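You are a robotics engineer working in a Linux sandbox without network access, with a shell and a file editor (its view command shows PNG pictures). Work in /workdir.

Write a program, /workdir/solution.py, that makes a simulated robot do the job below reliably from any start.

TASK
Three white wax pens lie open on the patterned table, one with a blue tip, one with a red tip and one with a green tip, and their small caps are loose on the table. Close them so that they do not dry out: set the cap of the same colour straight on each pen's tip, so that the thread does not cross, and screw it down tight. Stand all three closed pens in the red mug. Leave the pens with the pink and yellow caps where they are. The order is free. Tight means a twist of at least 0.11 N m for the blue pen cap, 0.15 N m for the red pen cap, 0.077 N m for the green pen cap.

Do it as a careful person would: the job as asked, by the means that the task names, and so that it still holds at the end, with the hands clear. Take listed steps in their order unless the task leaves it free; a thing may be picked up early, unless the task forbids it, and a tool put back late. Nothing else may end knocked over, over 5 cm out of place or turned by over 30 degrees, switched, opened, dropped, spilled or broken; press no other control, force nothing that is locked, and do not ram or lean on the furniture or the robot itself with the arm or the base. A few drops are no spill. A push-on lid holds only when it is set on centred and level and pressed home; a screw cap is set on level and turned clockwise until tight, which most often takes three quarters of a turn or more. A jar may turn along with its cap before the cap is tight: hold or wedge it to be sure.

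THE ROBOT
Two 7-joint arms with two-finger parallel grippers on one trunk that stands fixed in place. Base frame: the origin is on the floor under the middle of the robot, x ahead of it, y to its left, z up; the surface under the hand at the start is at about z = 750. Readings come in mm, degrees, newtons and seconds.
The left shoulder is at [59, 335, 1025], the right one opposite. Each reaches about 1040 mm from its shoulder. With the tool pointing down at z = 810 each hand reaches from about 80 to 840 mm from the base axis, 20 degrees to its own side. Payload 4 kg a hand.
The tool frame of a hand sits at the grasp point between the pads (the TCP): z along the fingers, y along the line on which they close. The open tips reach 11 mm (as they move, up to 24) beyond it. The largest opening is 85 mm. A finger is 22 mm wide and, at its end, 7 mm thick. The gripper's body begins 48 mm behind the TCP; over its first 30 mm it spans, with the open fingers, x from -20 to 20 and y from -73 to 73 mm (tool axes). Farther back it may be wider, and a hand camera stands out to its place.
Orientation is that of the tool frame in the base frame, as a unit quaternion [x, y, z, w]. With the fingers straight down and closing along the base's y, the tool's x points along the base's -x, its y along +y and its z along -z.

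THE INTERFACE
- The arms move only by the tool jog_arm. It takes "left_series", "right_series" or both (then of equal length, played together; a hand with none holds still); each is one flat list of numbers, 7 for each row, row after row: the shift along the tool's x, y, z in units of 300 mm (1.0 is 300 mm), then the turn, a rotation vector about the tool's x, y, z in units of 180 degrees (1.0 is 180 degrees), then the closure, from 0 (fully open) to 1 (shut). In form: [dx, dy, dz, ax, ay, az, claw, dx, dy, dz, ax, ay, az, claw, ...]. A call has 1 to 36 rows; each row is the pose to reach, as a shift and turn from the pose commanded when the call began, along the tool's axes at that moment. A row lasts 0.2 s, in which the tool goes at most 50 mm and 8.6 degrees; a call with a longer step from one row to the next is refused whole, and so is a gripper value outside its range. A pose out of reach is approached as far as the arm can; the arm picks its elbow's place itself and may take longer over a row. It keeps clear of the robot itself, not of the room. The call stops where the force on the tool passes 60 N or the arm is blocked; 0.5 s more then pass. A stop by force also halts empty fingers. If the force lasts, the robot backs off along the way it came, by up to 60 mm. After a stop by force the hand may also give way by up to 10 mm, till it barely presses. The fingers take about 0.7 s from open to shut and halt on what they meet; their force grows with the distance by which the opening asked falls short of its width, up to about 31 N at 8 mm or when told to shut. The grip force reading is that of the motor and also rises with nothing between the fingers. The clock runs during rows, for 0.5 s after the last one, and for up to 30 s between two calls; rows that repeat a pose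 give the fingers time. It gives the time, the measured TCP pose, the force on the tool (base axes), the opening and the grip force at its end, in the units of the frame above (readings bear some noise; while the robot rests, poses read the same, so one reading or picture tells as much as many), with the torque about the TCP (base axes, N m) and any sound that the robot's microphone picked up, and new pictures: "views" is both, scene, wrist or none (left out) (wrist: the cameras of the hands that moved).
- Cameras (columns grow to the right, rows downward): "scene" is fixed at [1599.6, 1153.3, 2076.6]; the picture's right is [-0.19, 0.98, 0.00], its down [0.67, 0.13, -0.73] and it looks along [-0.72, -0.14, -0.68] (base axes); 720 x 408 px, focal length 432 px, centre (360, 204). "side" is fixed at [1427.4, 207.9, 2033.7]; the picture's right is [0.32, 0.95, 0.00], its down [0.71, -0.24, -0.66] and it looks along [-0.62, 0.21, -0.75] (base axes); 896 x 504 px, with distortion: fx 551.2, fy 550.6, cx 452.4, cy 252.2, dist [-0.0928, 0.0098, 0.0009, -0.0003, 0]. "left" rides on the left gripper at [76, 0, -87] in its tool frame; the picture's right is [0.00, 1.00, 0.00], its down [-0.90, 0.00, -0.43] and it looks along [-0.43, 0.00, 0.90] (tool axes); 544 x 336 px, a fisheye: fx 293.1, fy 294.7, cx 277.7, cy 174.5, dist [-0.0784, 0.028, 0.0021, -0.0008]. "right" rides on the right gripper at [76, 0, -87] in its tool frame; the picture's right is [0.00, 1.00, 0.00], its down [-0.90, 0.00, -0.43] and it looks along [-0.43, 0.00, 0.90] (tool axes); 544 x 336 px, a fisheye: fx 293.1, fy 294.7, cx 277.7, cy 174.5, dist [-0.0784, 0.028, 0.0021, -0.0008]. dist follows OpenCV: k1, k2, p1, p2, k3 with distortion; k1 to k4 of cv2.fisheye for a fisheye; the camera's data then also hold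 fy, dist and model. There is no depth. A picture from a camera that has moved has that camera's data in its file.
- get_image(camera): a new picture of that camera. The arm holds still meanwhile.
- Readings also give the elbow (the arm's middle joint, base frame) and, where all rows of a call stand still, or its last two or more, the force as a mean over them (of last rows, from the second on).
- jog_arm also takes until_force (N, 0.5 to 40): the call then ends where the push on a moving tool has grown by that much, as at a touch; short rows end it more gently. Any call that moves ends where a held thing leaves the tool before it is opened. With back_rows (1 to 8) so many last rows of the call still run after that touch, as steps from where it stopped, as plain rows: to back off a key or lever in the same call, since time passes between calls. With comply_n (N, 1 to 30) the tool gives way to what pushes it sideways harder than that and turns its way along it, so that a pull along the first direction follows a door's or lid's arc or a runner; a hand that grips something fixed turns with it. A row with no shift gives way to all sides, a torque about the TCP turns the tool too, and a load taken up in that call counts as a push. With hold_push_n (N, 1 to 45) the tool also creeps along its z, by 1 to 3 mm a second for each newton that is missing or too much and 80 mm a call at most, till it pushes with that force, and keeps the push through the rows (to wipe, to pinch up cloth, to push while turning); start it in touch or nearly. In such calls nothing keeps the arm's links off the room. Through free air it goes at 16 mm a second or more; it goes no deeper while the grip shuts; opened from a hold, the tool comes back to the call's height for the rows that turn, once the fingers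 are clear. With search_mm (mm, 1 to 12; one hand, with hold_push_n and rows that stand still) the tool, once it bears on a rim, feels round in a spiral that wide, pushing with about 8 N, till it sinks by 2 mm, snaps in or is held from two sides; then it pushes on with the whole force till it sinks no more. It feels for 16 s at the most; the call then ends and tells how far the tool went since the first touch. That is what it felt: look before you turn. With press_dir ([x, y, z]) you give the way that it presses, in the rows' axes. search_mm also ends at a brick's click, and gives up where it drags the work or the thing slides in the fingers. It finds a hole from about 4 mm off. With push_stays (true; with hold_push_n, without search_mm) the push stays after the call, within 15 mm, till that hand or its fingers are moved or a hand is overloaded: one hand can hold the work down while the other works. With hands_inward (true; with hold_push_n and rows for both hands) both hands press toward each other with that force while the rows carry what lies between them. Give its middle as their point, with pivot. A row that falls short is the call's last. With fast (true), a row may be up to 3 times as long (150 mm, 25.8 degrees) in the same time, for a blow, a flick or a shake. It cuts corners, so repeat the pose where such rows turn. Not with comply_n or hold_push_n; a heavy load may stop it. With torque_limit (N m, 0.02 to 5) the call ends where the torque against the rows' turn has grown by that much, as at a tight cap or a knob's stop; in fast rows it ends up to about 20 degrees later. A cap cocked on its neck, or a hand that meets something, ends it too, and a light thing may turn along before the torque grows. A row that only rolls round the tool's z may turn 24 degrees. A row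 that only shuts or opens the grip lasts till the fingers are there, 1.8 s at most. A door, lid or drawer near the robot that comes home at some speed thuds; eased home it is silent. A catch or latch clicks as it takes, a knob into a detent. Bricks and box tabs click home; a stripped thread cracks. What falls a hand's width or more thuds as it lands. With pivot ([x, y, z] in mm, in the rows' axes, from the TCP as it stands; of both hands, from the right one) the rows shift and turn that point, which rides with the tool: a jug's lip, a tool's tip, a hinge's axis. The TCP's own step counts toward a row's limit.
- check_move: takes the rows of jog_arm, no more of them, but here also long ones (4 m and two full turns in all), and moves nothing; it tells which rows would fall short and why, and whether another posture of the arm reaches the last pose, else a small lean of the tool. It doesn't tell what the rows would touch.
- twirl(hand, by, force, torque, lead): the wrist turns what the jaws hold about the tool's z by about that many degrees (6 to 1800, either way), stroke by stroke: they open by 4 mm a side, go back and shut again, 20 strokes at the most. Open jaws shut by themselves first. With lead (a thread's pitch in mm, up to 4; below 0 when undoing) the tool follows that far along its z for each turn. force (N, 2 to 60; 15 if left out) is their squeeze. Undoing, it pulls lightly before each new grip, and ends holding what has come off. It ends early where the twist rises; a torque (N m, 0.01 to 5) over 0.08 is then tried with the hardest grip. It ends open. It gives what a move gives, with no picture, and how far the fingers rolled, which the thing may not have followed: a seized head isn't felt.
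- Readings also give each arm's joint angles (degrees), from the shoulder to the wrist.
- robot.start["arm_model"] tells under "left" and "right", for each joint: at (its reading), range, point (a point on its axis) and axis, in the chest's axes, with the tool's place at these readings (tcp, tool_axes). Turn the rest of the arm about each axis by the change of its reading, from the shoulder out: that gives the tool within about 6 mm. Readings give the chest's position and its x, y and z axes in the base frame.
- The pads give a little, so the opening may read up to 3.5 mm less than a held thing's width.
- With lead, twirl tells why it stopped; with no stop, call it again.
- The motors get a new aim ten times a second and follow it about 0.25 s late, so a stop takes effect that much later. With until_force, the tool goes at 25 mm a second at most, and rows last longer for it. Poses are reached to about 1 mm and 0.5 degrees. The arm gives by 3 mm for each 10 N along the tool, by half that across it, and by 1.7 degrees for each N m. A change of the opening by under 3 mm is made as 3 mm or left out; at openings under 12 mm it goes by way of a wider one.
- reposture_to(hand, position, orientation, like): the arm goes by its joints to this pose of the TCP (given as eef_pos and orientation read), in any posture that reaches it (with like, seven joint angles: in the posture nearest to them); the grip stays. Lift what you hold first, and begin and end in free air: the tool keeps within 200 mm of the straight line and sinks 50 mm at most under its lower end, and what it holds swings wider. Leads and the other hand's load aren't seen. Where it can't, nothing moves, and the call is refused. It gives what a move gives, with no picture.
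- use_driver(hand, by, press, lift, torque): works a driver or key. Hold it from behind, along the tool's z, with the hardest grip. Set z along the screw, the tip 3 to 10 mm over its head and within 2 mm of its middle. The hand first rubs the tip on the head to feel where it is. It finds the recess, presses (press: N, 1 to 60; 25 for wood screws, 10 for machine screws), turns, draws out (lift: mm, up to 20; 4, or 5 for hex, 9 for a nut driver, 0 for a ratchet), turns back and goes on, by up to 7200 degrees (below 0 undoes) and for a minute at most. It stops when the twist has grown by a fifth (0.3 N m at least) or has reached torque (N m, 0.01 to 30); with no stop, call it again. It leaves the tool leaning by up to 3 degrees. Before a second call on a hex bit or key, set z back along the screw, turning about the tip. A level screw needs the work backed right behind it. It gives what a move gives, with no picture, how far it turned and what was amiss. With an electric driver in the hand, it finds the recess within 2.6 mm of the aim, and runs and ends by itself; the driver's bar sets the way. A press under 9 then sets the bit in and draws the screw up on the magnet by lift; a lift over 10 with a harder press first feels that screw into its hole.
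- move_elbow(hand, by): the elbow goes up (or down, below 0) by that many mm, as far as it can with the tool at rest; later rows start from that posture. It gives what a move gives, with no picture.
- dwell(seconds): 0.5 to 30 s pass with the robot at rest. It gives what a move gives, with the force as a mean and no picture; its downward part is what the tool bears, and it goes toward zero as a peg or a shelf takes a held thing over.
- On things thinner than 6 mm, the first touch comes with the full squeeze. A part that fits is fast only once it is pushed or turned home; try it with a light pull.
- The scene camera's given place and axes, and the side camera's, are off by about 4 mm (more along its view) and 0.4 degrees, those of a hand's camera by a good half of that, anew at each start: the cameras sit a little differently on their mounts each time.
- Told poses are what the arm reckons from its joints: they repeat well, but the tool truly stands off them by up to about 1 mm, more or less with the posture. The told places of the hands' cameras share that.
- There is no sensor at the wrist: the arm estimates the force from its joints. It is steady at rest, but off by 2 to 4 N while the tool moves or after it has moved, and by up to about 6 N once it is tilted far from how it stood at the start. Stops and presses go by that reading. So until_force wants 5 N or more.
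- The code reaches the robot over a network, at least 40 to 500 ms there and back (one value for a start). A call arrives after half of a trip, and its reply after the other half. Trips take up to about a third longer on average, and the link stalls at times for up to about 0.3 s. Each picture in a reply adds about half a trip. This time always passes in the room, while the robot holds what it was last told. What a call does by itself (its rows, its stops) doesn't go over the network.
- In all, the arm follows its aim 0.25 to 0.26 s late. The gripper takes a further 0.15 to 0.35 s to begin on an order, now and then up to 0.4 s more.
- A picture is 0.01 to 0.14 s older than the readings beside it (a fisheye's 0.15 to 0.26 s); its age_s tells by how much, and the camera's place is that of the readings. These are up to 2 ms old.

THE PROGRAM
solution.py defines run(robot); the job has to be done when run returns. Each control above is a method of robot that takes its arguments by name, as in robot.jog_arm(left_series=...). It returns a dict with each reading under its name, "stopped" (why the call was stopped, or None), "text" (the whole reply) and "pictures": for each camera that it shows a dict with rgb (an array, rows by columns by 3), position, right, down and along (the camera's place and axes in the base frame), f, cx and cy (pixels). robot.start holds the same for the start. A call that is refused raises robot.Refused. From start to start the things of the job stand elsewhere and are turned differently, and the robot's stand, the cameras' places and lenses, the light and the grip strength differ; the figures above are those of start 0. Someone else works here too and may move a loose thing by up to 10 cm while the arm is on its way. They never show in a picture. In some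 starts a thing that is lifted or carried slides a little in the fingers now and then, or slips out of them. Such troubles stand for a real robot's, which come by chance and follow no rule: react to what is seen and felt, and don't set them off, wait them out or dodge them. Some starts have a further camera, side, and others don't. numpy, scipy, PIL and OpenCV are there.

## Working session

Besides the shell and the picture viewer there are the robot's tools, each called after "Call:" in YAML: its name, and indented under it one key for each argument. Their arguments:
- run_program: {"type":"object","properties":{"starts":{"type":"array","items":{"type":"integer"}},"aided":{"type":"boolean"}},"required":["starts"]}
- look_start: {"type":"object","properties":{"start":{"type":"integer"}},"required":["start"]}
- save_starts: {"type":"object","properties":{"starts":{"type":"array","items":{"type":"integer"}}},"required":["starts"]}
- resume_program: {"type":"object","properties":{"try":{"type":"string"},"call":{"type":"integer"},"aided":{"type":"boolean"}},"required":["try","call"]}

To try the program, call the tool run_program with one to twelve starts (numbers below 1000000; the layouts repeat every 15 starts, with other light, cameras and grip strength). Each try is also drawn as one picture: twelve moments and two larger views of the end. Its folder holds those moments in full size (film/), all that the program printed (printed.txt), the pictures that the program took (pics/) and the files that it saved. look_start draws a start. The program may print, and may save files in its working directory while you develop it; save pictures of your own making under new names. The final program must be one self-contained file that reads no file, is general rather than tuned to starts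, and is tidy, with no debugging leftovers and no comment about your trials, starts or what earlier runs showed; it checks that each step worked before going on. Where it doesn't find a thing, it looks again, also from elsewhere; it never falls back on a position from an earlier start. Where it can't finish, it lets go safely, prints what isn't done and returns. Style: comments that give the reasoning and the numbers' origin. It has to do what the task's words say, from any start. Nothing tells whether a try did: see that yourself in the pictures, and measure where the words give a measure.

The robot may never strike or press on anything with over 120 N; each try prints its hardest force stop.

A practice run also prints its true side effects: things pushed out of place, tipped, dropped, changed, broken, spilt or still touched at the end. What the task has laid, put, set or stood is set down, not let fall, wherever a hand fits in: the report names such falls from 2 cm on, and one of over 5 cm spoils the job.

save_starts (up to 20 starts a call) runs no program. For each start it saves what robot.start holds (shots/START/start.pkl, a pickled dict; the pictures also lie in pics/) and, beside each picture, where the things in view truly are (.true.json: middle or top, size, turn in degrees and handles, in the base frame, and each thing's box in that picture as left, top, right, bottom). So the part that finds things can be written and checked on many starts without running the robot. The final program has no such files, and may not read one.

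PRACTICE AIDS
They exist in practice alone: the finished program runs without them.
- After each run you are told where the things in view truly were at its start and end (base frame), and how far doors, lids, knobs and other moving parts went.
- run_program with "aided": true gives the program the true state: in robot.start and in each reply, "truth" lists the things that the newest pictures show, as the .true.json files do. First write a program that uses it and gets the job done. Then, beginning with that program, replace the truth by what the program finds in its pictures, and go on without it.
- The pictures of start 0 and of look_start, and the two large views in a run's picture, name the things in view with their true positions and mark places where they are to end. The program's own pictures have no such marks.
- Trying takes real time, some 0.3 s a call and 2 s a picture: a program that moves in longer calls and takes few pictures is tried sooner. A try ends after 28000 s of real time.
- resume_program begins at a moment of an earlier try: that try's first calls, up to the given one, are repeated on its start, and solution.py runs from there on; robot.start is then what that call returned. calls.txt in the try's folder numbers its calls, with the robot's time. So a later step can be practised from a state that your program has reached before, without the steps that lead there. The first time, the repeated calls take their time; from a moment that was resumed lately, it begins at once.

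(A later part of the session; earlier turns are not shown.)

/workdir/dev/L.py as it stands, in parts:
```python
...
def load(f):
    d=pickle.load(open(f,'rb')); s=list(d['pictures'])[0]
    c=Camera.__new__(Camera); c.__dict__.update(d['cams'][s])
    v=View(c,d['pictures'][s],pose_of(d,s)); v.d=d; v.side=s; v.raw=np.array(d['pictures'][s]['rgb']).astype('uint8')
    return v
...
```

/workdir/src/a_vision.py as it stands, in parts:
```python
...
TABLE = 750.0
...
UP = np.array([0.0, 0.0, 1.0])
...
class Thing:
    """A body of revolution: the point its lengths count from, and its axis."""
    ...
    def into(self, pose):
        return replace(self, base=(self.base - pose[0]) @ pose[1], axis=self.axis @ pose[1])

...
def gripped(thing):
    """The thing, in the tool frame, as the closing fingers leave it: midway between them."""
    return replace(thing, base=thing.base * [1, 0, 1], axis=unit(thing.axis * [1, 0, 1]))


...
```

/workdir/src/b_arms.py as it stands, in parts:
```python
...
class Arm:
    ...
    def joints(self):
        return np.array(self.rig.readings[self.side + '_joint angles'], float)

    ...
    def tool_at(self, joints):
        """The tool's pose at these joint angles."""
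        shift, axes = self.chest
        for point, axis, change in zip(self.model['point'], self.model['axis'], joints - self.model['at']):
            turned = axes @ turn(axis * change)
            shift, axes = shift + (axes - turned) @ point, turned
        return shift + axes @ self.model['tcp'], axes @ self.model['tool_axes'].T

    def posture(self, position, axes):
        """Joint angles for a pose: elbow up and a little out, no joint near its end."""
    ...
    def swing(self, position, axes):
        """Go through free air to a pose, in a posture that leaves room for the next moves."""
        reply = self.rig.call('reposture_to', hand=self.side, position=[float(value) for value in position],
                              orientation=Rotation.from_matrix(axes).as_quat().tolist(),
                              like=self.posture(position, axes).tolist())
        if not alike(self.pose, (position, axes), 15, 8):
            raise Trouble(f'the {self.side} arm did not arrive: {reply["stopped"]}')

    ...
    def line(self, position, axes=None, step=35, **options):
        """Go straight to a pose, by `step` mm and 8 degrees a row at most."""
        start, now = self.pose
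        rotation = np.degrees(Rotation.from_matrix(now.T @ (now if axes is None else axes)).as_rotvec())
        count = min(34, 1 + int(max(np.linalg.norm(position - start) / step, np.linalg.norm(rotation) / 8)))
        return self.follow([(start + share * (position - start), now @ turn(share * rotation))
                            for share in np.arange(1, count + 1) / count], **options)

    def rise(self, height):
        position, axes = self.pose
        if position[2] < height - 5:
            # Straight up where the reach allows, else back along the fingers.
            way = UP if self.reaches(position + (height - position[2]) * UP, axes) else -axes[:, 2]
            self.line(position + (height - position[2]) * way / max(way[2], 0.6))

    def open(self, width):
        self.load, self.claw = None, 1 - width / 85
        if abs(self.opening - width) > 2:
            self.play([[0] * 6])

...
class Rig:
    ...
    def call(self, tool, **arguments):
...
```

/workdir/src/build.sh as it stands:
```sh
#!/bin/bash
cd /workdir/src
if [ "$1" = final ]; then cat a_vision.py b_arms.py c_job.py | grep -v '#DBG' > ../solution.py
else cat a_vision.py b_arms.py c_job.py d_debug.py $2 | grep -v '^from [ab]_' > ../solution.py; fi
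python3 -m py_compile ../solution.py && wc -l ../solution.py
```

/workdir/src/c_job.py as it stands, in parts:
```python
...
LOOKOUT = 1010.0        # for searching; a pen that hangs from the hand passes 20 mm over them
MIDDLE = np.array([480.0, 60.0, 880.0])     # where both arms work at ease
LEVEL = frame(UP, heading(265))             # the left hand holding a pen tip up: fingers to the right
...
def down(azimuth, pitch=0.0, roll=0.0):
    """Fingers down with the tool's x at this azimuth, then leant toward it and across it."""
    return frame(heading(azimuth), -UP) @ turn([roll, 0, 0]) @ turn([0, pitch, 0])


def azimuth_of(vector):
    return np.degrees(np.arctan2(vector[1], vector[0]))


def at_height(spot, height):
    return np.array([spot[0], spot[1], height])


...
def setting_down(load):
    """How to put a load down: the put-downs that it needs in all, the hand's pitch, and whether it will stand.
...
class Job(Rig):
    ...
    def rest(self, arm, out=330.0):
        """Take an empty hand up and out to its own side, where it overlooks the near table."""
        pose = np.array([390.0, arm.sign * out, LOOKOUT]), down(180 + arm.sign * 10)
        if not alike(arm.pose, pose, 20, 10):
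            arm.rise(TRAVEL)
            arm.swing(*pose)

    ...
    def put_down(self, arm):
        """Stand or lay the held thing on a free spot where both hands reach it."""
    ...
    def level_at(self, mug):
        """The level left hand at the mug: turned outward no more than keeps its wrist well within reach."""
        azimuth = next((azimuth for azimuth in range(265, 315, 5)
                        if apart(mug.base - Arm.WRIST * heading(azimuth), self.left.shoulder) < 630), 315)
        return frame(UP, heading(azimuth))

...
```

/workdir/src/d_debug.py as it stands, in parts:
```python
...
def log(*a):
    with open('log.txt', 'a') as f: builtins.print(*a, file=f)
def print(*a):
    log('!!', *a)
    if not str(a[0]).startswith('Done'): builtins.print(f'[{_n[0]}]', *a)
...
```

```bash
cd /workdir/runs; grep -n -A14 '\[207\]' 018_start11/log.txt | cut -c1-240; grep -E 'jog_arm l.* (86[6-9]|870)\.[0-9]*\]' 018_start11/log.txt | cut -c1-140| tail -8; echo; awk '/\[100\]/,/\[159\]/' 018_start14/log.txt | grep -v -E 'see (red|blue)|picture' | cut -c1-150 | grep -E '==|!!|reposture|see' 
```

```text
327:  [207] picture right
328-      sight red open pen [478.2  43.7 894.6] axis [0.0, -0.0, 1.0] m 1.00 ERR [-0.8 -0.3  0.6] yaw 9.0 tilt 1 in hand [-41.    0.2  15.5] [89.9 -0.1  0. ]
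329-      sight red cap [478.2  43.4 939.2] axis [0.0, -0.02, 1.0] m 0.98 ERR [-0.8  0.4  0.2] yaw 89.0 tilt 1 in hand [-0.1 -0.6 68.6] [  0.2  -0.4 -89.6]
330-   closed high -0.14 crooked 0.9
331-== carry_to_mug cpu 36 real 986
332-  [208] 428.6 jog_arm r [ 478.4   41.4 1009.8] op 21.6 40.3 F [-1.3 -0.6 -0.4] [ 48  36  13  64  -9  81 -41] hardest press of base, trunk or arm so far: 57 N stops so far: 1
333-  [209] 433.6 reposture_to r [ 334.9 -422.  1010.2] op 21.6 40.3 F [ 0.3  0.  -0.2] [-40   1 -22 113   0  66  19] hardest press of base, trunk or arm so far: 57 N stops so far: 1
334-  [210] 435.0 jog_arm l [478.8  59.  927.5] op 21.6 40.3 F [ 1.9 -0.2 -3.1] [-41  84 -61 103 -36  44 135] hardest press of base, trunk or arm so far: 57 N stops so far: 1
335-  [211] 438.2 jog_arm l [ 336.6 -271.4  926.9] op 21.6 40.3 F [ 1.1 -0.4 -1.1] [  2 115 -96 108 -27 -16 140] hardest press of base, trunk or arm so far: 57 N stops so far: 1
336-  [212] picture right
337-      see red mug [ 335.4 -287.4  757. ] axis [0.0, 0.0, 1.0] m 0.89 ERR [-0.6  1.6  0. ] yaw -35.0 tilt None
338-      in mug green [16.8 -7.6] ERR [-0.8  1. ] tilt 0 blue [-19.9  -5.1] ERR [-0.5  0.5] tilt 0
339-  [213] 440.0 jog_arm l [ 339.6 -256.7  927.9] op 21.6 40.3 F [ 0.6 -0.8 -1.1] [ -1 114 -95 110 -27 -16 140] hardest press of base, trunk or arm so far: 57 N stops so far: 1
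340-  [214] 443.4 jog_arm l [ 339.8 -256.8  867.5] op 21.6 40.3 F [ 1.4  1.3 -0.8] [ -2 120 -90 106 -22 -10 141] the left upper arm leant on something, up to 5 N hardest press of base, trunk or arm so far: 57 N stops so far: 1
341-  [215] 445.2 jog_arm r [ 337.7 -287.   983.5] op 21.6 40.3 F [-1.6 -0.6  0.3] [-24   2 -34 117   2  61 -15] the left upper arm leant on something, up to 51 N hardest press of base, trunk or arm so far: 57 N stops so far: 2 stopped in r
  [70] 163.5 jog_arm l [ 338.2 -273.9  869.1] op 21.6 85.1 F [0.5 1.5 0.5] [  0 120 -91 104 -20 -10 141] the left upper arm leant on somethi
  [77] 173.4 jog_arm l [ 337.8 -273.7  869.6] op 32.5 22.4 F [0.4 0.8 0. ] [  0 120 -91 104 -20 -10 141] the left upper arm leant on somethi
  [78] 175.4 jog_arm l [ 349.3 -134.1  868.2] op 32.5 22.4 F [ 1.1 -1.5 -2.2] [-22 115 -78 117 -19  -2 137] the left upper arm leant on some
  [214] 443.4 jog_arm l [ 339.8 -256.8  867.5] op 21.6 40.3 F [ 1.4  1.3 -0.8] [ -2 120 -90 106 -22 -10 141] the left upper arm leant on som
  [225] 465.6 jog_arm l [ 340.5 -256.   868.1] op 21.6 40.3 F [ 1.8 -1.2 -0.6] [ -2 120 -90 106 -19 -10 138] hardest press of base, trunk or
  [231] 473.6 jog_arm l [ 340.5 -255.9  868.2] op 32.5 22.4 F [ 0.8 -0.6 -0.4] [ -2 120 -90 106 -19 -10 138] hardest press of base, trunk or

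  [100] 206.7 reposture_to r [373.  -59.1 867.5] op 21.6 0.0 F [ 0.9 -0.1 -1.1] [ 23  30 -25 108  16  46 124] stopped (right hand): the held thing lef
!! Trouble: the green cap slipped out of the right hand
== back_off cpu 27 real 561
  [106] 215.3 reposture_to r [ 380.1    0.1 1009.8] op 21.6 40.0 F [-1.   0.  -1.7] [ 29  25 -26  84  11  73 109]
      see green cap [348.4 -66.5 764. ] axis [0.0, 0.0, 1.0] m 0.95 ERR [ 0.4 -0.5  0. ] yaw -79.0 tilt 0
== pick_up the green cap cpu 29 real 592
  [109] 220.4 reposture_to r [348.5 -66.5 944.9] op 21.6 85.2 F [ 0.2  0.6 -0.4] [ 22  20 -27 105  10  58 127]
      see green cap [347.9 -66.  764. ] axis [0.0, 0.0, 1.0] m 0.96 ERR [-0.1  0.   0. ] yaw -79.0 tilt 0
      see green cap [348.5 -65.7 764. ] axis [0.0, 0.0, 1.0] m 0.99 ERR [0.5 0.3 0. ] yaw -79.0 tilt 0
== set_cap_on green cpu 31 real 632
  [120] 236.9 reposture_to r [429.2   3.3 867.5] op 21.6 0.0 F [-0.1  0.8 -0.1] [ 26  38 -25  92  17  52 122] stopped (right hand): the held thing lef
!! Trouble: the green cap slipped out of the right hand
== back_off cpu 32 real 642
  [126] 245.4 reposture_to r [ 379.5    0.1 1010.7] op 21.6 40.0 F [ 1.4 -0.6 -0.2] [ 29  24 -26  85  11  73 109]
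      see green cap [493.7 112.4 761. ] axis [-0.55, -0.84, -0.0] m 1.00 ERR [0.7 0.4 0. ] yaw -34.0 tilt 90
== pick_up the green cap cpu 33 real 669
  [129] 251.9 reposture_to r [441.7  33.5 945.3] op 21.6 85.2 F [-0.5  0.3 -1.7] [ -1  31 -57 110  46  28 155]
      see green cap [493.9 112.6 761. ] axis [0.56, 0.83, 0.0] m 1.00 ERR [0.9 0.6 0. ] yaw -34.0 tilt 90
  [132] 259.3 reposture_to r [493.9 113.2 944.8] op 21.6 85.2 F [-1.5  0.1  0.1] [ 25  61 -68  51  54  93 164]
      see green cap [493.8 111.8 761. ] axis [0.56, 0.83, -0.0] m 1.00 ERR [ 0.8 -0.2  0. ] yaw -34.0 tilt 90
      see green cap [493.9 112.6 761. ] axis [0.55, 0.83, 0.0] m 0.99 ERR [0.9 0.6 0. ] yaw -34.0 tilt 90
== put_down right cpu 38 real 737
  [141] 284.3 reposture_to r [479.7  60.2 864.9] op 21.6 21.6 F [-0.5 -0.1 -0.9] [ 31  47 -23  73  19  64 -26]
== pick_up the green cap cpu 38 real 781
  [147] 300.6 reposture_to r [398.3  12.6 945.4] op 21.6 39.6 F [-0.5  0.3 -0.3] [ 29  17 -28 118  49  26 114]
      see green cap [483.4  56.9 761. ] axis [-0.87, -0.49, 0.0] m 0.99 ERR [ 1.4 -0.1  0. ] yaw 120.0 tilt 90
      see green cap [482.8  57.7 761. ] axis [-0.87, -0.49, 0.0] m 0.99 ERR [0.8 0.7 0. ] yaw 120.0 tilt 90
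== put_down right cpu 40 real 835
!! Trouble: reposture_to was refused: it found no way there; nothing moved
== back_off cpu 40 real 836
== put_down right cpu 40 real 848
!! Trouble: reposture_to was refused: it found no way there; nothing moved
== back_off cpu 40 real 849
== put_down right cpu 40 real 855
!! Trouble: reposture_to was refused: it found no way there; nothing moved
== back_off cpu 40 real 857
== put_down right cpu 40 real 864
!! Trouble: reposture_to was refused: it found no way there; nothing moved
== back_off cpu 40 real 865
== put_down right cpu 40 real 873
!! Trouble: reposture_to was refused: it found no way there; nothing moved
== back_off cpu 40 real 874
== put_down right cpu 40 real 879
!! Trouble: reposture_to was refused: it found no way there; nothing moved
== back_off cpu 40 real 881
== put_down right cpu 40 real 884
!! Trouble: reposture_to was refused: it found no way there; nothing moved
== back_off cpu 41 real 886
== put_down right cpu 41 real 889
!! Trouble: reposture_to was refused: it found no way there; nothing moved
== back_off cpu 41 real 890
== put_down right cpu 41 real 894
!! Trouble: reposture_to was refused: it found no way there; nothing moved
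== back_off cpu 41 real 895
== put_down right cpu 41 real 900
!! Trouble: reposture_to was refused: it found no way there; nothing moved
== back_off cpu 41 real 901
== put_down right cpu 41 real 905
!! Trouble: reposture_to was refused: it found no way there; nothing moved
== back_off cpu 41 real 907
== put_down right cpu 41 real 911
!! Trouble: reposture_to was refused: it found no way there; nothing moved
== back_off cpu 41 real 912
== put_down right cpu 41 real 916
!! Trouble: reposture_to was refused: it found no way there; nothing moved
== back_off cpu 41 real 917
== put_down right cpu 41 real 920
!! Trouble: reposture_to was refused: it found no way there; nothing moved
== back_off cpu 41 real 921
== put_down right cpu 41 real 924
!! Trouble: reposture_to was refused: it found no way there; nothing moved
== back_off cpu 41 real 926
== put_down right cpu 41 real 928
!! Trouble: reposture_to was refused: it found no way there; nothing moved
== back_off cpu 42 real 929
== put_down right cpu 42 real 931
!! Trouble: reposture_to was refused: it found no way there; nothing moved
== back_off cpu 42 real 932
== put_down right cpu 42 real 935
!! Trouble: reposture_to was refused: it found no way there; nothing moved
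== back_off cpu 42 real 936
== put_down right cpu 42 real 939
!! Trouble: reposture_to was refused: it found no way there; nothing moved
== back_off cpu 42 real 940
== put_down right cpu 42 real 943
!! Trouble: reposture_to was refused: it found no way there; nothing moved
== back_off cpu 42 real 944
== put_down right cpu 42 real 948
!! Trouble: reposture_to was refused: it found no way there; nothing moved
== back_off cpu 42 real 949
== put_down right cpu 42 real 952
!! Trouble: reposture_to was refused: it found no way there; nothing moved
== back_off cpu 42 real 953
== put_down right cpu 42 real 956
!! Trouble: reposture_to was refused: it found no way there; nothing moved
== back_off cpu 42 real 957
== put_down left cpu 42 real 960
  [207] 380.8 reposture_to l [492.7  67.6 865.8] op 21.6 22.4 F [-0.9 -0.4 -1.6] [ 14  41 -26  87  17  58 106]
== put_down right cpu 43 real 989
  [213] 393.1 reposture_to l [ 389.6  330.5 1009.9] op 40.0 22.4 F [-0.1  0.1  0. ] [-49  11 -57 106  10  67 159]
!! Trouble: reposture_to was refused: it found no way there; nothing moved
== back_off cpu 43 real 997
  [216] 398.1 reposture_to r [ 390.1 -330.1 1010.1] op 40.0 22.4 F [ 0.8  1.2 -1. ] [-49  12 -58 106  12  68 157]
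!! Done: the blue pen is closed tight and stands in the mug
!! Not done: the green pen is not closed tight and not seen in the mug
!! Not done: the red pen is not closed tight and not seen in the mug
```

```bash
cd /workdir/dev; cat k1.py | head -40; python3 - <<'E'
import pickle,numpy as np
d=pickle.load(open('/workdir/shots/11/start.pkl','rb'))
for k,v in d['arm_model']['left'].items(): print(k,np.round(v,2).tolist())
import glob
for f in sorted(glob.glob('/workdir/runs/018_start11/p2[01]*.pkl')):
    d=pickle.load(open(f,'rb')); print(f[-8:],d['left_elbow'],d['left_eef_pos'],d['left_wrist_force'])
E
```

```text
import sys,pickle,time; sys.path.insert(0,'../src')
from c_job import *
np.set_printoptions(precision=0,suppress=True,linewidth=200)
class R: start=pickle.load(open('../shots/7/start.pkl','rb'))
j=Job(R); print(j.seen.keys())
for arm,p,a in ((j.left,[390,330,1010],down(190)),(j.right,[390,-330,1010],down(170)),(j.left,[480,30,945],down(180)),(j.left,[400,280,945],down(180)),(j.left,MIDDLE,j.LEVEL),(j.left,[480,410,880],j.LEVEL),(j.left,[700,-10,945],down(20,28)),(j.right,[480,45,1000],down(175)),(j.right,[480,45,1000],down(85)),(j.right,[460,180,945],down(175))):
    t=time.time(); q=arm.posture(np.array(p,float),a); P,A=arm.tool_at(q); print(arm.side,p,q,P-p,abs(A-a).max().round(3),round(time.time()-t,2),arm.reaches(np.array(p),a))
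q0=j.left.posture(np.array([450,30,880]),down(180)); q1=j.left.posture(np.array([480,160,880]),j.LEVEL)
for s in np.linspace(0,1,9): print(j.left.tool_at(q0+s*(q1-q0))[0])
at [-28.06, 40.02, -73.39, 88.84, 38.82, 80.14, 131.71]
range [[-175.0, 175.0], [-126.0, 126.0], [-175.0, 175.0], [2.0, 145.0], [-175.0, 175.0], [-117.0, 117.0], [-175.0, 175.0]]
point [[60.0, 330.0, -128.4], [57.5, 334.7, 0.0], [173.8, 404.0, 161.1], [289.9, 463.8, 326.2], [423.3, 306.6, 295.0], [492.6, 228.4, 277.2], [493.1, 228.2, 109.8]]
axis [[0.0, 0.0, -1.0], [-0.47, 0.88, 0.0], [0.57, 0.3, 0.77], [0.51, 0.6, -0.62], [0.66, -0.74, -0.17], [0.75, 0.66, 0.0], [0.0, -0.0, -1.0]]Traceback (most recent call last):
  File "<stdin>", line 3, in <module>
    return _wrapfunc(a, 'round', decimals=decimals, out=out)
    return _wrapit(obj, method, *args, **kwds)
    result = getattr(arr, method)(*args, **kwds)
numpy._core._exceptions._UFuncOutputCastingError: Cannot cast ufunc 'multiply' output from dtype('float64') to dtype('bool') with casting rule 'same_kind'
```

```bash
cd /workdir/dev; cat > x6.py <<'E'
from L import *
import c_job
class R: start=pickle.load(open('../shots/14/start.pkl','rb'))
j=Job(R)
print(j.right.model['point'],j.right.model['axis'],j.right.model['at'],list(j.right.model))
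for run,n in (('018_start14',155),('018_start9',208)):
    f=[x for x in sorted(glob.glob(f'../runs/{run}/p*.pkl')) if int(x[-7:-4])<n][-1]
    d=pickle.load(open(f,'rb')); j.readings.update({k:v for k,v in d.items() if k.startswith(('left_','right_'))})
    j.seen={k:Thing(**v) for k,v in d['seen'].items()}
    col='green' if '14' in run else 'red'
    cap=j.seen.pop((col,'cap')); p,a=j.right.pose
    j.right.load=gripped(cap.into((p+55*a[:,2],a)))
    print(setting_down(j.right.load),j.left.pose[0],j.right.joints)
    def tr(arm,pose):
        pose=(at_height(pose[0],865),pose[1]); q=arm.posture(*pose); P,A=arm.tool_at(q)
        print(pose[0],azimuth_of(pose[1][:,0]),'wrist',pose[0]-310*pose[1][:,2],q,P-pose[0]); raise Trouble
    j.travel=tr
    try: j.put_down(j.right)
    except Trouble: pass
E
python3 x6.py; grep -h 'reposture' ../runs/016_start2/log.txt | awk '$1=="[305]"||$1=="[303]"||$1=="[304]"||$1=="[391]"||$1=="[392]"' | cut -c1-140; grep -h -B3 -A1 '\[137\]' ../runs/016_start5/log.txt | cut -c1-140
```

```text
[[  60.  -330.  -128.4]
 [  59.4 -335.3    0. ]
 [ 177.1 -354.5  173.4]
 [ 292.4 -362.3  349.4]
 [ 441.4 -228.2  292.3]
 [ 518.7 -162.4  262. ]
 [ 518.6 -162.2   94.5]] [[ 0.    0.    1.  ]
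 [ 0.11  0.99  0.  ]
 [-0.56  0.06 -0.82]
 [-0.5   0.77  0.4 ]
 [-0.73 -0.62  0.29]
 [-0.65  0.76  0.  ]
 [-0.   -0.    1.  ]] [ -6.16  34.48 -44.55  82.1   24.48  73.35 139.65] ['at', 'range', 'point', 'axis', 'slides', 'tcp', 'tool_axes']
(1, np.float64(59.94659631976509), True) [479.9 342.7 879.9] [ 51.1  34.8   3.3 116.9  91.1   7.7  71.4]
[465.72  51.75 865.  ] 29.999999999999993 wrist [ 233.34  -82.41 1020.25] [  29.56   49.74  -35.06  133.18  145.37   70.46 -153.54] [ 0.04  0.06 -0.  ]
(1, np.float64(59.984066311250615), True) [479.8 390.  880. ] [ 51.2  34.8   3.3 117.1  92.6   7.5  70.2]
[463.82  60.   865.  ] 0.0 wrist [ 195.4    60.   1020.07] [  52.96   50.28  -25.98  112.69  102.5    73.45 -153.37] [0. 0. 0.]
  [305] 678.2 reposture_to r [581.7 -81.9 944.6] op 40.3 39.9 F [0.3 0.3 1.1] [ -8  64 -27  52 -30  92 116]
  [391] 866.1 reposture_to r [534.1 -51.8 944.5] op 85.1 84.7 F [ 1.  -0.3  0.1] [ -4  68 -37  47 -19 100 115]
  [135] 287.8 jog_arm r [450.3  21.1 777.5] op 21.6 22.4 F [ 1.7 -1.3  1. ] [ 49  44 -11 111  81  32  51]
  [136] 289.4 jog_arm r [450.   21.3 865.1] op 21.6 22.0 F [ 1.9 -0.4  0.3] [ 43  34 -18 108  64  40  71]
== put_down right cpu 32 real 625
  [137] 292.3 reposture_to r [423.5 -19.5 831. ] op 21.6 0.0 F [ 1.3 -0.9 -1.1] [ 42  37 -16 104  42  45  68] stopped (right hand): the held
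!! Trouble: the green cap slipped out of the right hand
```

```bash
cd /workdir/dev; cat > t5.py <<'E'

def _t5(self):
    left, right = self.left, self.right
    def show(n): log('E', n, np.array(self.readings['left_elbow']), left.joints.round())
    self.rest(right, 520); self.rest(left)
    p0, a0 = right.pose
    for wy in (-335, -200, -100, 0, 100):
        row = []
        for wx in (170, 210, 250, 290, 330):
            axes = down(30 if wy < 0 else 0, 60); pos = np.array([wx, wy, 930]) + 310 * axes[:, 2]
            if np.linalg.norm(np.array([wx, wy, 930]) - right.shoulder) < 260: row.append('near'); continue
            r = robot_.check_move(right_series=[float(v) for v in (*(pos - p0) @ a0 / 300, *Rotation.from_matrix(a0.T @ axes).as_rotvec() / np.pi, 0)])
            row.append(r['text'][:200].replace('\n', ' '))
        log('C', wy, *row, sep='\n   ') if 0 else [log('C', wy, wx, t) for wx, t in zip((170, 210, 250, 290, 330), row)]
    left.swing(np.array([480, 290, 880.]), down(265)); show('down')
    left.line(np.array([480, 290, 880.]), LEVEL); show('level')
    self.call('move_elbow', hand='left', by=250); show('raised')
    left.line(MIDDLE, LEVEL); show('middle')
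    for m in ((336, -289), (711, -251), (480, -390), (386, -154)):
        mug = Thing('mug', 'red', at_height(m, TABLE), UP)
        right.swing(at_height(mug.base - [0, 135, 0], LOOKOUT), down(0, 15 * (m[0] > 650)))
        axes = self.level_at(mug)
        left.rise(945); left.line(at_height(m, 945) - 15 * axes[:, 2], axes); show(f'over {m}')
        left.line(left.pose[0] - 70 * UP, axes, step=5); show('dip')
        left.line(left.pose[0] - 140 * axes[:, 2]); show('back')
        left.line(MIDDLE, LEVEL); show('middle')
Job.run = _t5
E
../src/build.sh debug /workdir/dev/t5.py
```

```text
1388 ../solution.py
```

Call:
run_program:
  starts: [11]
  aided: true

```text
start 11: the program ran to its end; ended at 109 s after 48 calls; force stops 0; side effects: none; picture: runs/019_start11/film.png
truly, at the start (base frame, mm): blue wax pen middle [699.0, 63.0, 761.0], turned 110.0 degrees; mug top [336.0, -289.0, 757.0], turned -35.0 degrees; drying block middle [-141.0, 2073.0, 823.0], turned -87.0 degrees; red wax pen middle [385.0, 230.0, 761.0], turned -90.0 degrees; green wax pen middle [385.0, 30.0, 761.0], turned -90.0 degrees; blue pen cap middle [565.0, -90.0, 764.0], turned -90.0 degrees; red pen cap middle [360.0, 130.0, 764.0], turned -90.0 degrees; sponge middle [570.0, -320.0, 766.0]; plain candle middle [679.0, 158.0, 761.0], turned 101.0 degrees; green pen cap middle [360.0, -70.0, 764.0], turned -90.0 degrees; mug middle [351.0, -299.0, 797.0], turned -35.0 degrees; stained paper towel middle [678.0, 87.0, 750.0], its own corners [[796.0, 75.0, 750.0], [638.0, 198.0, 750.0], [561.0, 99.0, 750.0], [719.0, -24.0, 750.0]], 100% lying open; dial middle [570.0, -450.0, 798.0], turned to 0.0 degrees (shut 0.0, open 355.0); pink wax pen middle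 [610.0, 500.0, 761.0], turned 84.0 degrees; gold palette middle [781.0, 245.0, 756.0], turned -90.0 degrees; paper tissue middle [752.0, 356.0, 750.0], its own corners [[809.0, 402.0, 750.0], [689.0, 395.0, 750.0], [695.0, 310.0, 750.0], [814.0, 317.0, 750.0]], 100% lying open
truly, at the end (base frame, mm): blue wax pen middle [699.0, 63.0, 761.0], turned 110.0 degrees; mug top [336.0, -289.0, 757.0], turned -35.0 degrees; drying block middle [-141.0, 2073.0, 823.0], turned -87.0 degrees; red wax pen middle [385.0, 230.0, 761.0], turned -90.0 degrees; green wax pen middle [385.0, 30.0, 761.0], turned -90.0 degrees; red pen cap middle [360.0, 130.0, 764.0], turned -90.0 degrees; blue pen cap middle [565.0, -90.0, 764.0], turned -90.0 degrees; green pen cap middle [360.0, -70.0, 764.0], turned -90.0 degrees; mug middle [351.0, -299.0, 797.0], turned -35.0 degrees; stained paper towel middle [678.0, 87.0, 750.0], its own corners [[796.0, 75.0, 750.0], [638.0, 198.0, 750.0], [561.0, 99.0, 750.0], [719.0, -24.0, 750.0]], 100% lying open; plain candle middle [679.0, 158.0, 761.0], turned 101.0 degrees; sponge middle [570.0, -320.0, 766.0]; crumpled tissue middle [773.0, 10.0, 757.0]; dial middle [570.0, -450.0, 798.0], turned to 0.0 degrees (shut 0.0, open 355.0); kitchen timer middle [570.0, -450.0, 767.0], turned -90.0 degrees; napkin scrap middle [805.0, 83.0, 750.0], its own corners [[789.0, 83.0, 750.0], [807.0, 67.0, 750.0], [821.0, 83.0, 750.0], [804.0, 99.0, 750.0]], 100% lying open
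truly, parts that move: dial turns from 0 (shut) to 355 (open) degrees: 0 at the start, 0 to 0 on the way, 0 at the end; kitchen scale tare button slides from 0 (shut) to 2 (open) mm: -0 at the start, -0 to -0 on the way, -0 at the end
```

```bash
cd /workdir/runs/019_start11; grep -E '^C' log.txt | cut -c1-190; grep -E '^E|leant|move_elbow' log.txt | cut -c1-170
```

```text
C -335 170 near
C -335 210 near
C -335 250 near
C -335 290 near
C -335 330 every row is in reach
C -200 170 near
C -200 210 near
C -200 250 near
C -200 290 right hand would fall short: row 1 (row 1: joint 5, 7 at its end (1 is at the shoulder); short by 11.0 mm and 3.0 degrees; another posture of the arm reaches the last pose)
C -200 330 right hand would fall short: row 1 (row 1: joint 7 at its end (1 is at the shoulder); short by 230.0 mm and 63.0 degrees; another posture of the arm reaches the last pose)
C -100 170 right hand would fall short: row 1 (row 1: joint 4 at its end (1 is at the shoulder); short by 233.0 mm and 56.0 degrees; another posture of the arm reaches the last pose)
C -100 210 right hand would fall short: row 1 (row 1: joint 4 at its end (1 is at the shoulder); short by 206.0 mm and 50.0 degrees; another posture of the arm reaches the last pose)
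C -100 250 right hand would fall short: row 1 (row 1: joint 5, 7 at its end (1 is at the shoulder); short by 61.0 mm and 15.0 degrees; another posture of the arm reaches the last pose)
C -100 290 right hand would fall short: row 1 (row 1: joint 7 at its end (1 is at the shoulder); short by 278.0 mm and 66.0 degrees; another posture of the arm reaches the last pose)
C -100 330 right hand would fall short: row 1 (row 1: joint 7 at its end (1 is at the shoulder); short by 301.0 mm and 69.0 degrees; another posture of the arm reaches the last pose)
C 0 170 right hand would fall short: row 1 (row 1: joint 4 at its end (1 is at the shoulder); short by 280.0 mm and 84.0 degrees; another posture of the arm reaches the last pose)
C 0 210 right hand would fall short: row 1 (row 1: joint 4 at its end (1 is at the shoulder); short by 266.0 mm and 79.0 degrees; another posture of the arm reaches the last pose)
C 0 250 right hand would fall short: row 1 (row 1: joint 4 at its end (1 is at the shoulder); short by 240.0 mm and 71.0 degrees; another posture of the arm reaches the last pose)
C 0 290 right hand would fall short: row 1 (row 1: joint 4, 5, 7 at its end (1 is at the shoulder); short by 135.0 mm and 39.0 degrees; another posture of the arm reaches the last pose)
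C 0 330 right hand would fall short: row 1 (row 1: joint 5, 7 at its end (1 is at the shoulder); short by 133.0 mm and 37.0 degrees; another posture of the arm reaches the last pose)
C 100 170 right hand would fall short: row 1 (row 1: joint 4 at its end (1 is at the shoulder); short by 339.0 mm and 88.0 degrees; another posture of the arm reaches the last pose)
C 100 210 right hand would fall short: row 1 (row 1: joint 4 at its end (1 is at the shoulder); short by 319.0 mm and 82.0 degrees; another posture of the arm reaches the last pose)
C 100 250 right hand would fall short: row 1 (row 1: joint 4, 5 at its end (1 is at the shoulder); short by 247.0 mm and 63.0 degrees; another posture of the arm reaches the last pose)
C 100 290 right hand would fall short: row 1 (row 1: joint 7 at its end (1 is at the shoulder); short by 358.0 mm and 90.0 degrees; another posture of the arm reaches the last pose)
C 100 330 right hand would fall short: row 1 (row 1: joint 7 at its end (1 is at the shoulder); short by 371.0 mm and 92.0 degrees; another posture of the arm reaches the last pose)
E down [ 257.9  380.  1393. ] [-12.  29. -26. 105.  16.  50.  74.]
E level [ 269.8  693.1 1062.9] [-59.  85. -52.  85. -20.  77. 128.]
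  [5] 37.6 move_elbow l [480.9 289.9 879.6] op 85.1 85.1 F [ 0.9  0.7 -1. ] [-40  72 -15  86 -48  95 154] left hand out of reach, approached as far as the arm can: row 1
E raised [ 362.9  589.9 1159.2] [-40.  72. -15.  86. -48.  95. 154.]
E middle [ 426.9  483.2 1162. ] [-22.  71. -25. 101. -67.  71. 163.]
E over (336, -289) [ 339.1  108.8 1249.9] [  39.   58.   -7.  110. -126.   78.  173.]
E dip [ 316.2   38.3 1186.1] [  50.   67.    8.  106. -132.   91.  170.]
E back [ 345.8   54.9 1164.9] [  45.   70.   24.  120. -120.  114.  175.]
E middle [ 450.  289. 1177.] [  7.  68.  17. 102. -88. 107. 171.]
E over (711, -251) [ 419.1  169.1 1174.1] [  25.   69.   -4.   68. -126.   58.  149.]
E dip [ 433.   160.9 1120. ] [  25.   77.   -4.   65. -128.   61.  154.]
E back [ 443.9  232.  1166.8] [  15.   70.   -2.   88. -124.   76.  164.]
E middle [ 447.1  331.9 1189.1] [  0.  67.   8. 102. -84.  98. 170.]
E over (480, -390) [ 370.9   91.9 1180. ] [  38.   68.   -7.   70. -115.   63.  147.]
E dip [ 385.1   82.  1123.9] [  38.   76.   -7.   67. -116.   65.  151.]
E back [ 417.   154.2 1160.9] [  27.   71.   -4.   85. -110.   78.  159.]
E middle [ 448.  339. 1187.] [ -0.  67.   7. 101. -83.  98. 169.]
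E over (386, -154) [ 391.  211. 1256.] [  21.   57.   -5.  116. -108.   84.  175.]
E dip [ 388.   119.  1183.9] [  34.   68.   12.  113. -114.  101.  175.]
E back [ 390.8  105.9 1157. ] [  35.   71.   29.  117. -110.  118.  176.]
E middle [ 450.2  306.1 1181. ] [  4.  68.  14. 102. -86. 104. 170.]
```

```bash
cd /workdir && wc -l src/* && cat src/build.sh && cat src/b_arms.py
```

```text
  486 src/a_vision.py
  157 src/b_arms.py
    5 src/build.sh
  657 src/c_job.py
   63 src/d_debug.py
 1368 total
#!/bin/bash
cd /workdir/src
if [ "$1" = final ]; then cat a_vision.py b_arms.py c_job.py | grep -v '#DBG' > ../solution.py
else cat a_vision.py b_arms.py c_job.py d_debug.py $2 | grep -v '^from [ab]_' > ../solution.py; fi
python3 -m py_compile ../solution.py && wc -l ../solution.py
from a_vision import *  #DBG


# ---------------------------------------------------------------------- moving

OPEN = 40.0             # opening for an approach: 9 mm to spare on each side


class Trouble(Exception):
    """A step did not work out; the job goes on from what the hands still hold."""


def alike(one, other, mm, degrees):
    """Whether two poses differ by less than this."""
    return (np.linalg.norm(one[0] - other[0]) < mm
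            and np.trace(one[1].T @ other[1]) > 1 + 2 * np.cos(np.radians(degrees)))


class Arm:
    """One arm with its gripper and camera."""

    WRIST = 310.0       # from the TCP back to the wrist's centre, by the arm model
    REACH = 712.0       # from shoulder to wrist; the stretched arm spans 735

    def __init__(self, rig, side):
        self.rig, self.side = rig, side
        self.sign = 1 if side == 'left' else -1
        self.model = {key: np.array(value, float) for key, value in rig.readings['arm_model'][side].items()}
        self.chest = np.array(rig.readings['chest position']), np.array(rig.readings['chest axes']).T
        self.shoulder = self.chest[0] + self.chest[1] @ self.model['point'][1]
        self.camera = Camera(rig.readings['pictures'][side], self.pose)
        self.claw = 0.0
        self.load = None        # the held thing, in the tool frame

    @property
    def pose(self):
        readings = self.rig.readings
        return (np.array(readings[self.side + '_eef_pos'], float),
                Rotation.from_quat(readings[self.side + '_orientation']).as_matrix())

    @property
    def joints(self):
        return np.array(self.rig.readings[self.side + '_joint angles'], float)

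    @property
    def opening(self):
        return self.rig.readings[self.side + '_opening']

    @property
    def level(self):
        return angle(self.pose[1][:, 0], UP) < 5

    def reaches(self, position, axes):
        return 300 < np.linalg.norm(position - self.WRIST * axes[:, 2] - self.shoulder) < self.REACH

    def tool_at(self, joints):
        """The tool's pose at these joint angles."""
        shift, axes = self.chest
        for point, axis, change in zip(self.model['point'], self.model['axis'], joints - self.model['at']):
            turned = axes @ turn(axis * change)
            shift, axes = shift + (axes - turned) @ point, turned
        return shift + axes @ self.model['tcp'], axes @ self.model['tool_axes'].T

    def posture(self, position, axes):
        """Joint angles for a pose: elbow up and a little out, no joint near its end."""
        low, high = self.model['range'].T.copy()
        low[[1, 5]] = -20       # of two mirrored shoulders or wrists, always the same one

        def costs(joints):
            at, turned = self.tool_at(joints)
            cramped = np.maximum(0, np.maximum(low + 22 - joints, joints - high + 22))
            return np.concatenate([at - position, 200 * (turned - axes).ravel(),
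                                   0.2 * cramped, [0.05 * (joints[2] + 25)]])

        solutions = [least_squares(costs, [0, 45, -25, 80, 10, 60, roll], max_nfev=60) for roll in (-110, 0, 110)]
        return min(solutions, key=lambda one: one.cost + 0.01 * abs(one.x[6] - self.joints[6])).x

    def swing(self, position, axes):
        """Go through free air to a pose, in a posture that leaves room for the next moves."""
        reply = self.rig.call('reposture_to', hand=self.side, position=[float(value) for value in position],
                              orientation=Rotation.from_matrix(axes).as_quat().tolist(),
                              like=self.posture(position, axes).tolist())
        if not alike(self.pose, (position, axes), 15, 8):
            raise Trouble(f'the {self.side} arm did not arrive: {reply["stopped"]}')

    def follow(self, poses, **options):
        """Pass through these poses, a row each.  Tells whether a touch ended the move."""
        start, axes = self.pose
        rows = [[*(position - start) @ axes / 300, *Rotation.from_matrix(axes.T @ turned).as_rotvec() / np.pi]
                for position, turned in poses]
        return self.play(rows, **options)

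    def play(self, rows, **options):
        # The arm lags by 0.25 s and a picture by as much again, so the last row is held.
        series = [float(value) for row in rows + 2 * rows[-1:] for value in (*row, self.claw)]
        stopped = self.rig.call('jog_arm', **{self.side + '_series': series}, **options)['stopped']
        if stopped and 'until_force' not in options:
            raise Trouble(f'the {self.side} arm was stopped: {stopped}')
        return bool(stopped)

    def line(self, position, axes=None, step=35, **options):
        """Go straight to a pose, by `step` mm and 8 degrees a row at most."""
        start, now = self.pose
        rotation = np.degrees(Rotation.from_matrix(now.T @ (now if axes is None else axes)).as_rotvec())
        count = min(34, 1 + int(max(np.linalg.norm(position - start) / step, np.linalg.norm(rotation) / 8)))
        return self.follow([(start + share * (position - start), now @ turn(share * rotation))
                            for share in np.arange(1, count + 1) / count], **options)

    def rise(self, height):
        position, axes = self.pose
        if position[2] < height - 5:
            # Straight up where the reach allows, else back along the fingers.
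            way = UP if self.reaches(position + (height - position[2]) * UP, axes) else -axes[:, 2]
            self.line(position + (height - position[2]) * way / max(way[2], 0.6))

    def open(self, width):
        self.load, self.claw = None, 1 - width / 85
        if abs(self.opening - width) > 2:
            self.play([[0] * 6])

    def grip(self, thing):
        """Shut the fingers on a thing, which is given in the base frame."""
        self.claw = 1.0
        self.play([[0] * 6])
        if abs(self.opening - 2 * RADIUS) > 2.5:
            width = self.opening
            self.open(OPEN)
            raise Trouble(f'the fingers shut to {width:.0f} mm, not on {thing}')
        self.load = gripped(thing.into(self.pose))

    def view(self):
        return View(self.camera, self.rig.call('get_image', camera=self.side)['pictures'][self.side], self.pose)


class Rig:
    """The robot: its two arms, and its newest readings."""

    def __init__(self, robot):
        self.robot, self.readings = robot, dict(robot.start)
        self.left, self.right = Arm(self, 'left'), Arm(self, 'right')
        self.last_known = {}        # by (colour, kind): where to begin looking for a thing

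    def call(self, tool, **arguments):
        try:
            reply = getattr(self.robot, tool)(**arguments)
        except self.robot.Refused as refusal:
            raise Trouble(f'{tool} was refused: {refusal}') from refusal
        self.readings.update(reply)
        lost = []
        for arm in (self.left, self.right):
            if arm.load and arm.opening < RADIUS:
                self.last_known[arm.load.key] = arm.pose[0]
                lost.append(f'{arm.load} slipped out of the {arm.side} hand')
                arm.load = None
        if lost:
            raise Trouble(' and '.join(lost))
        return reply
```

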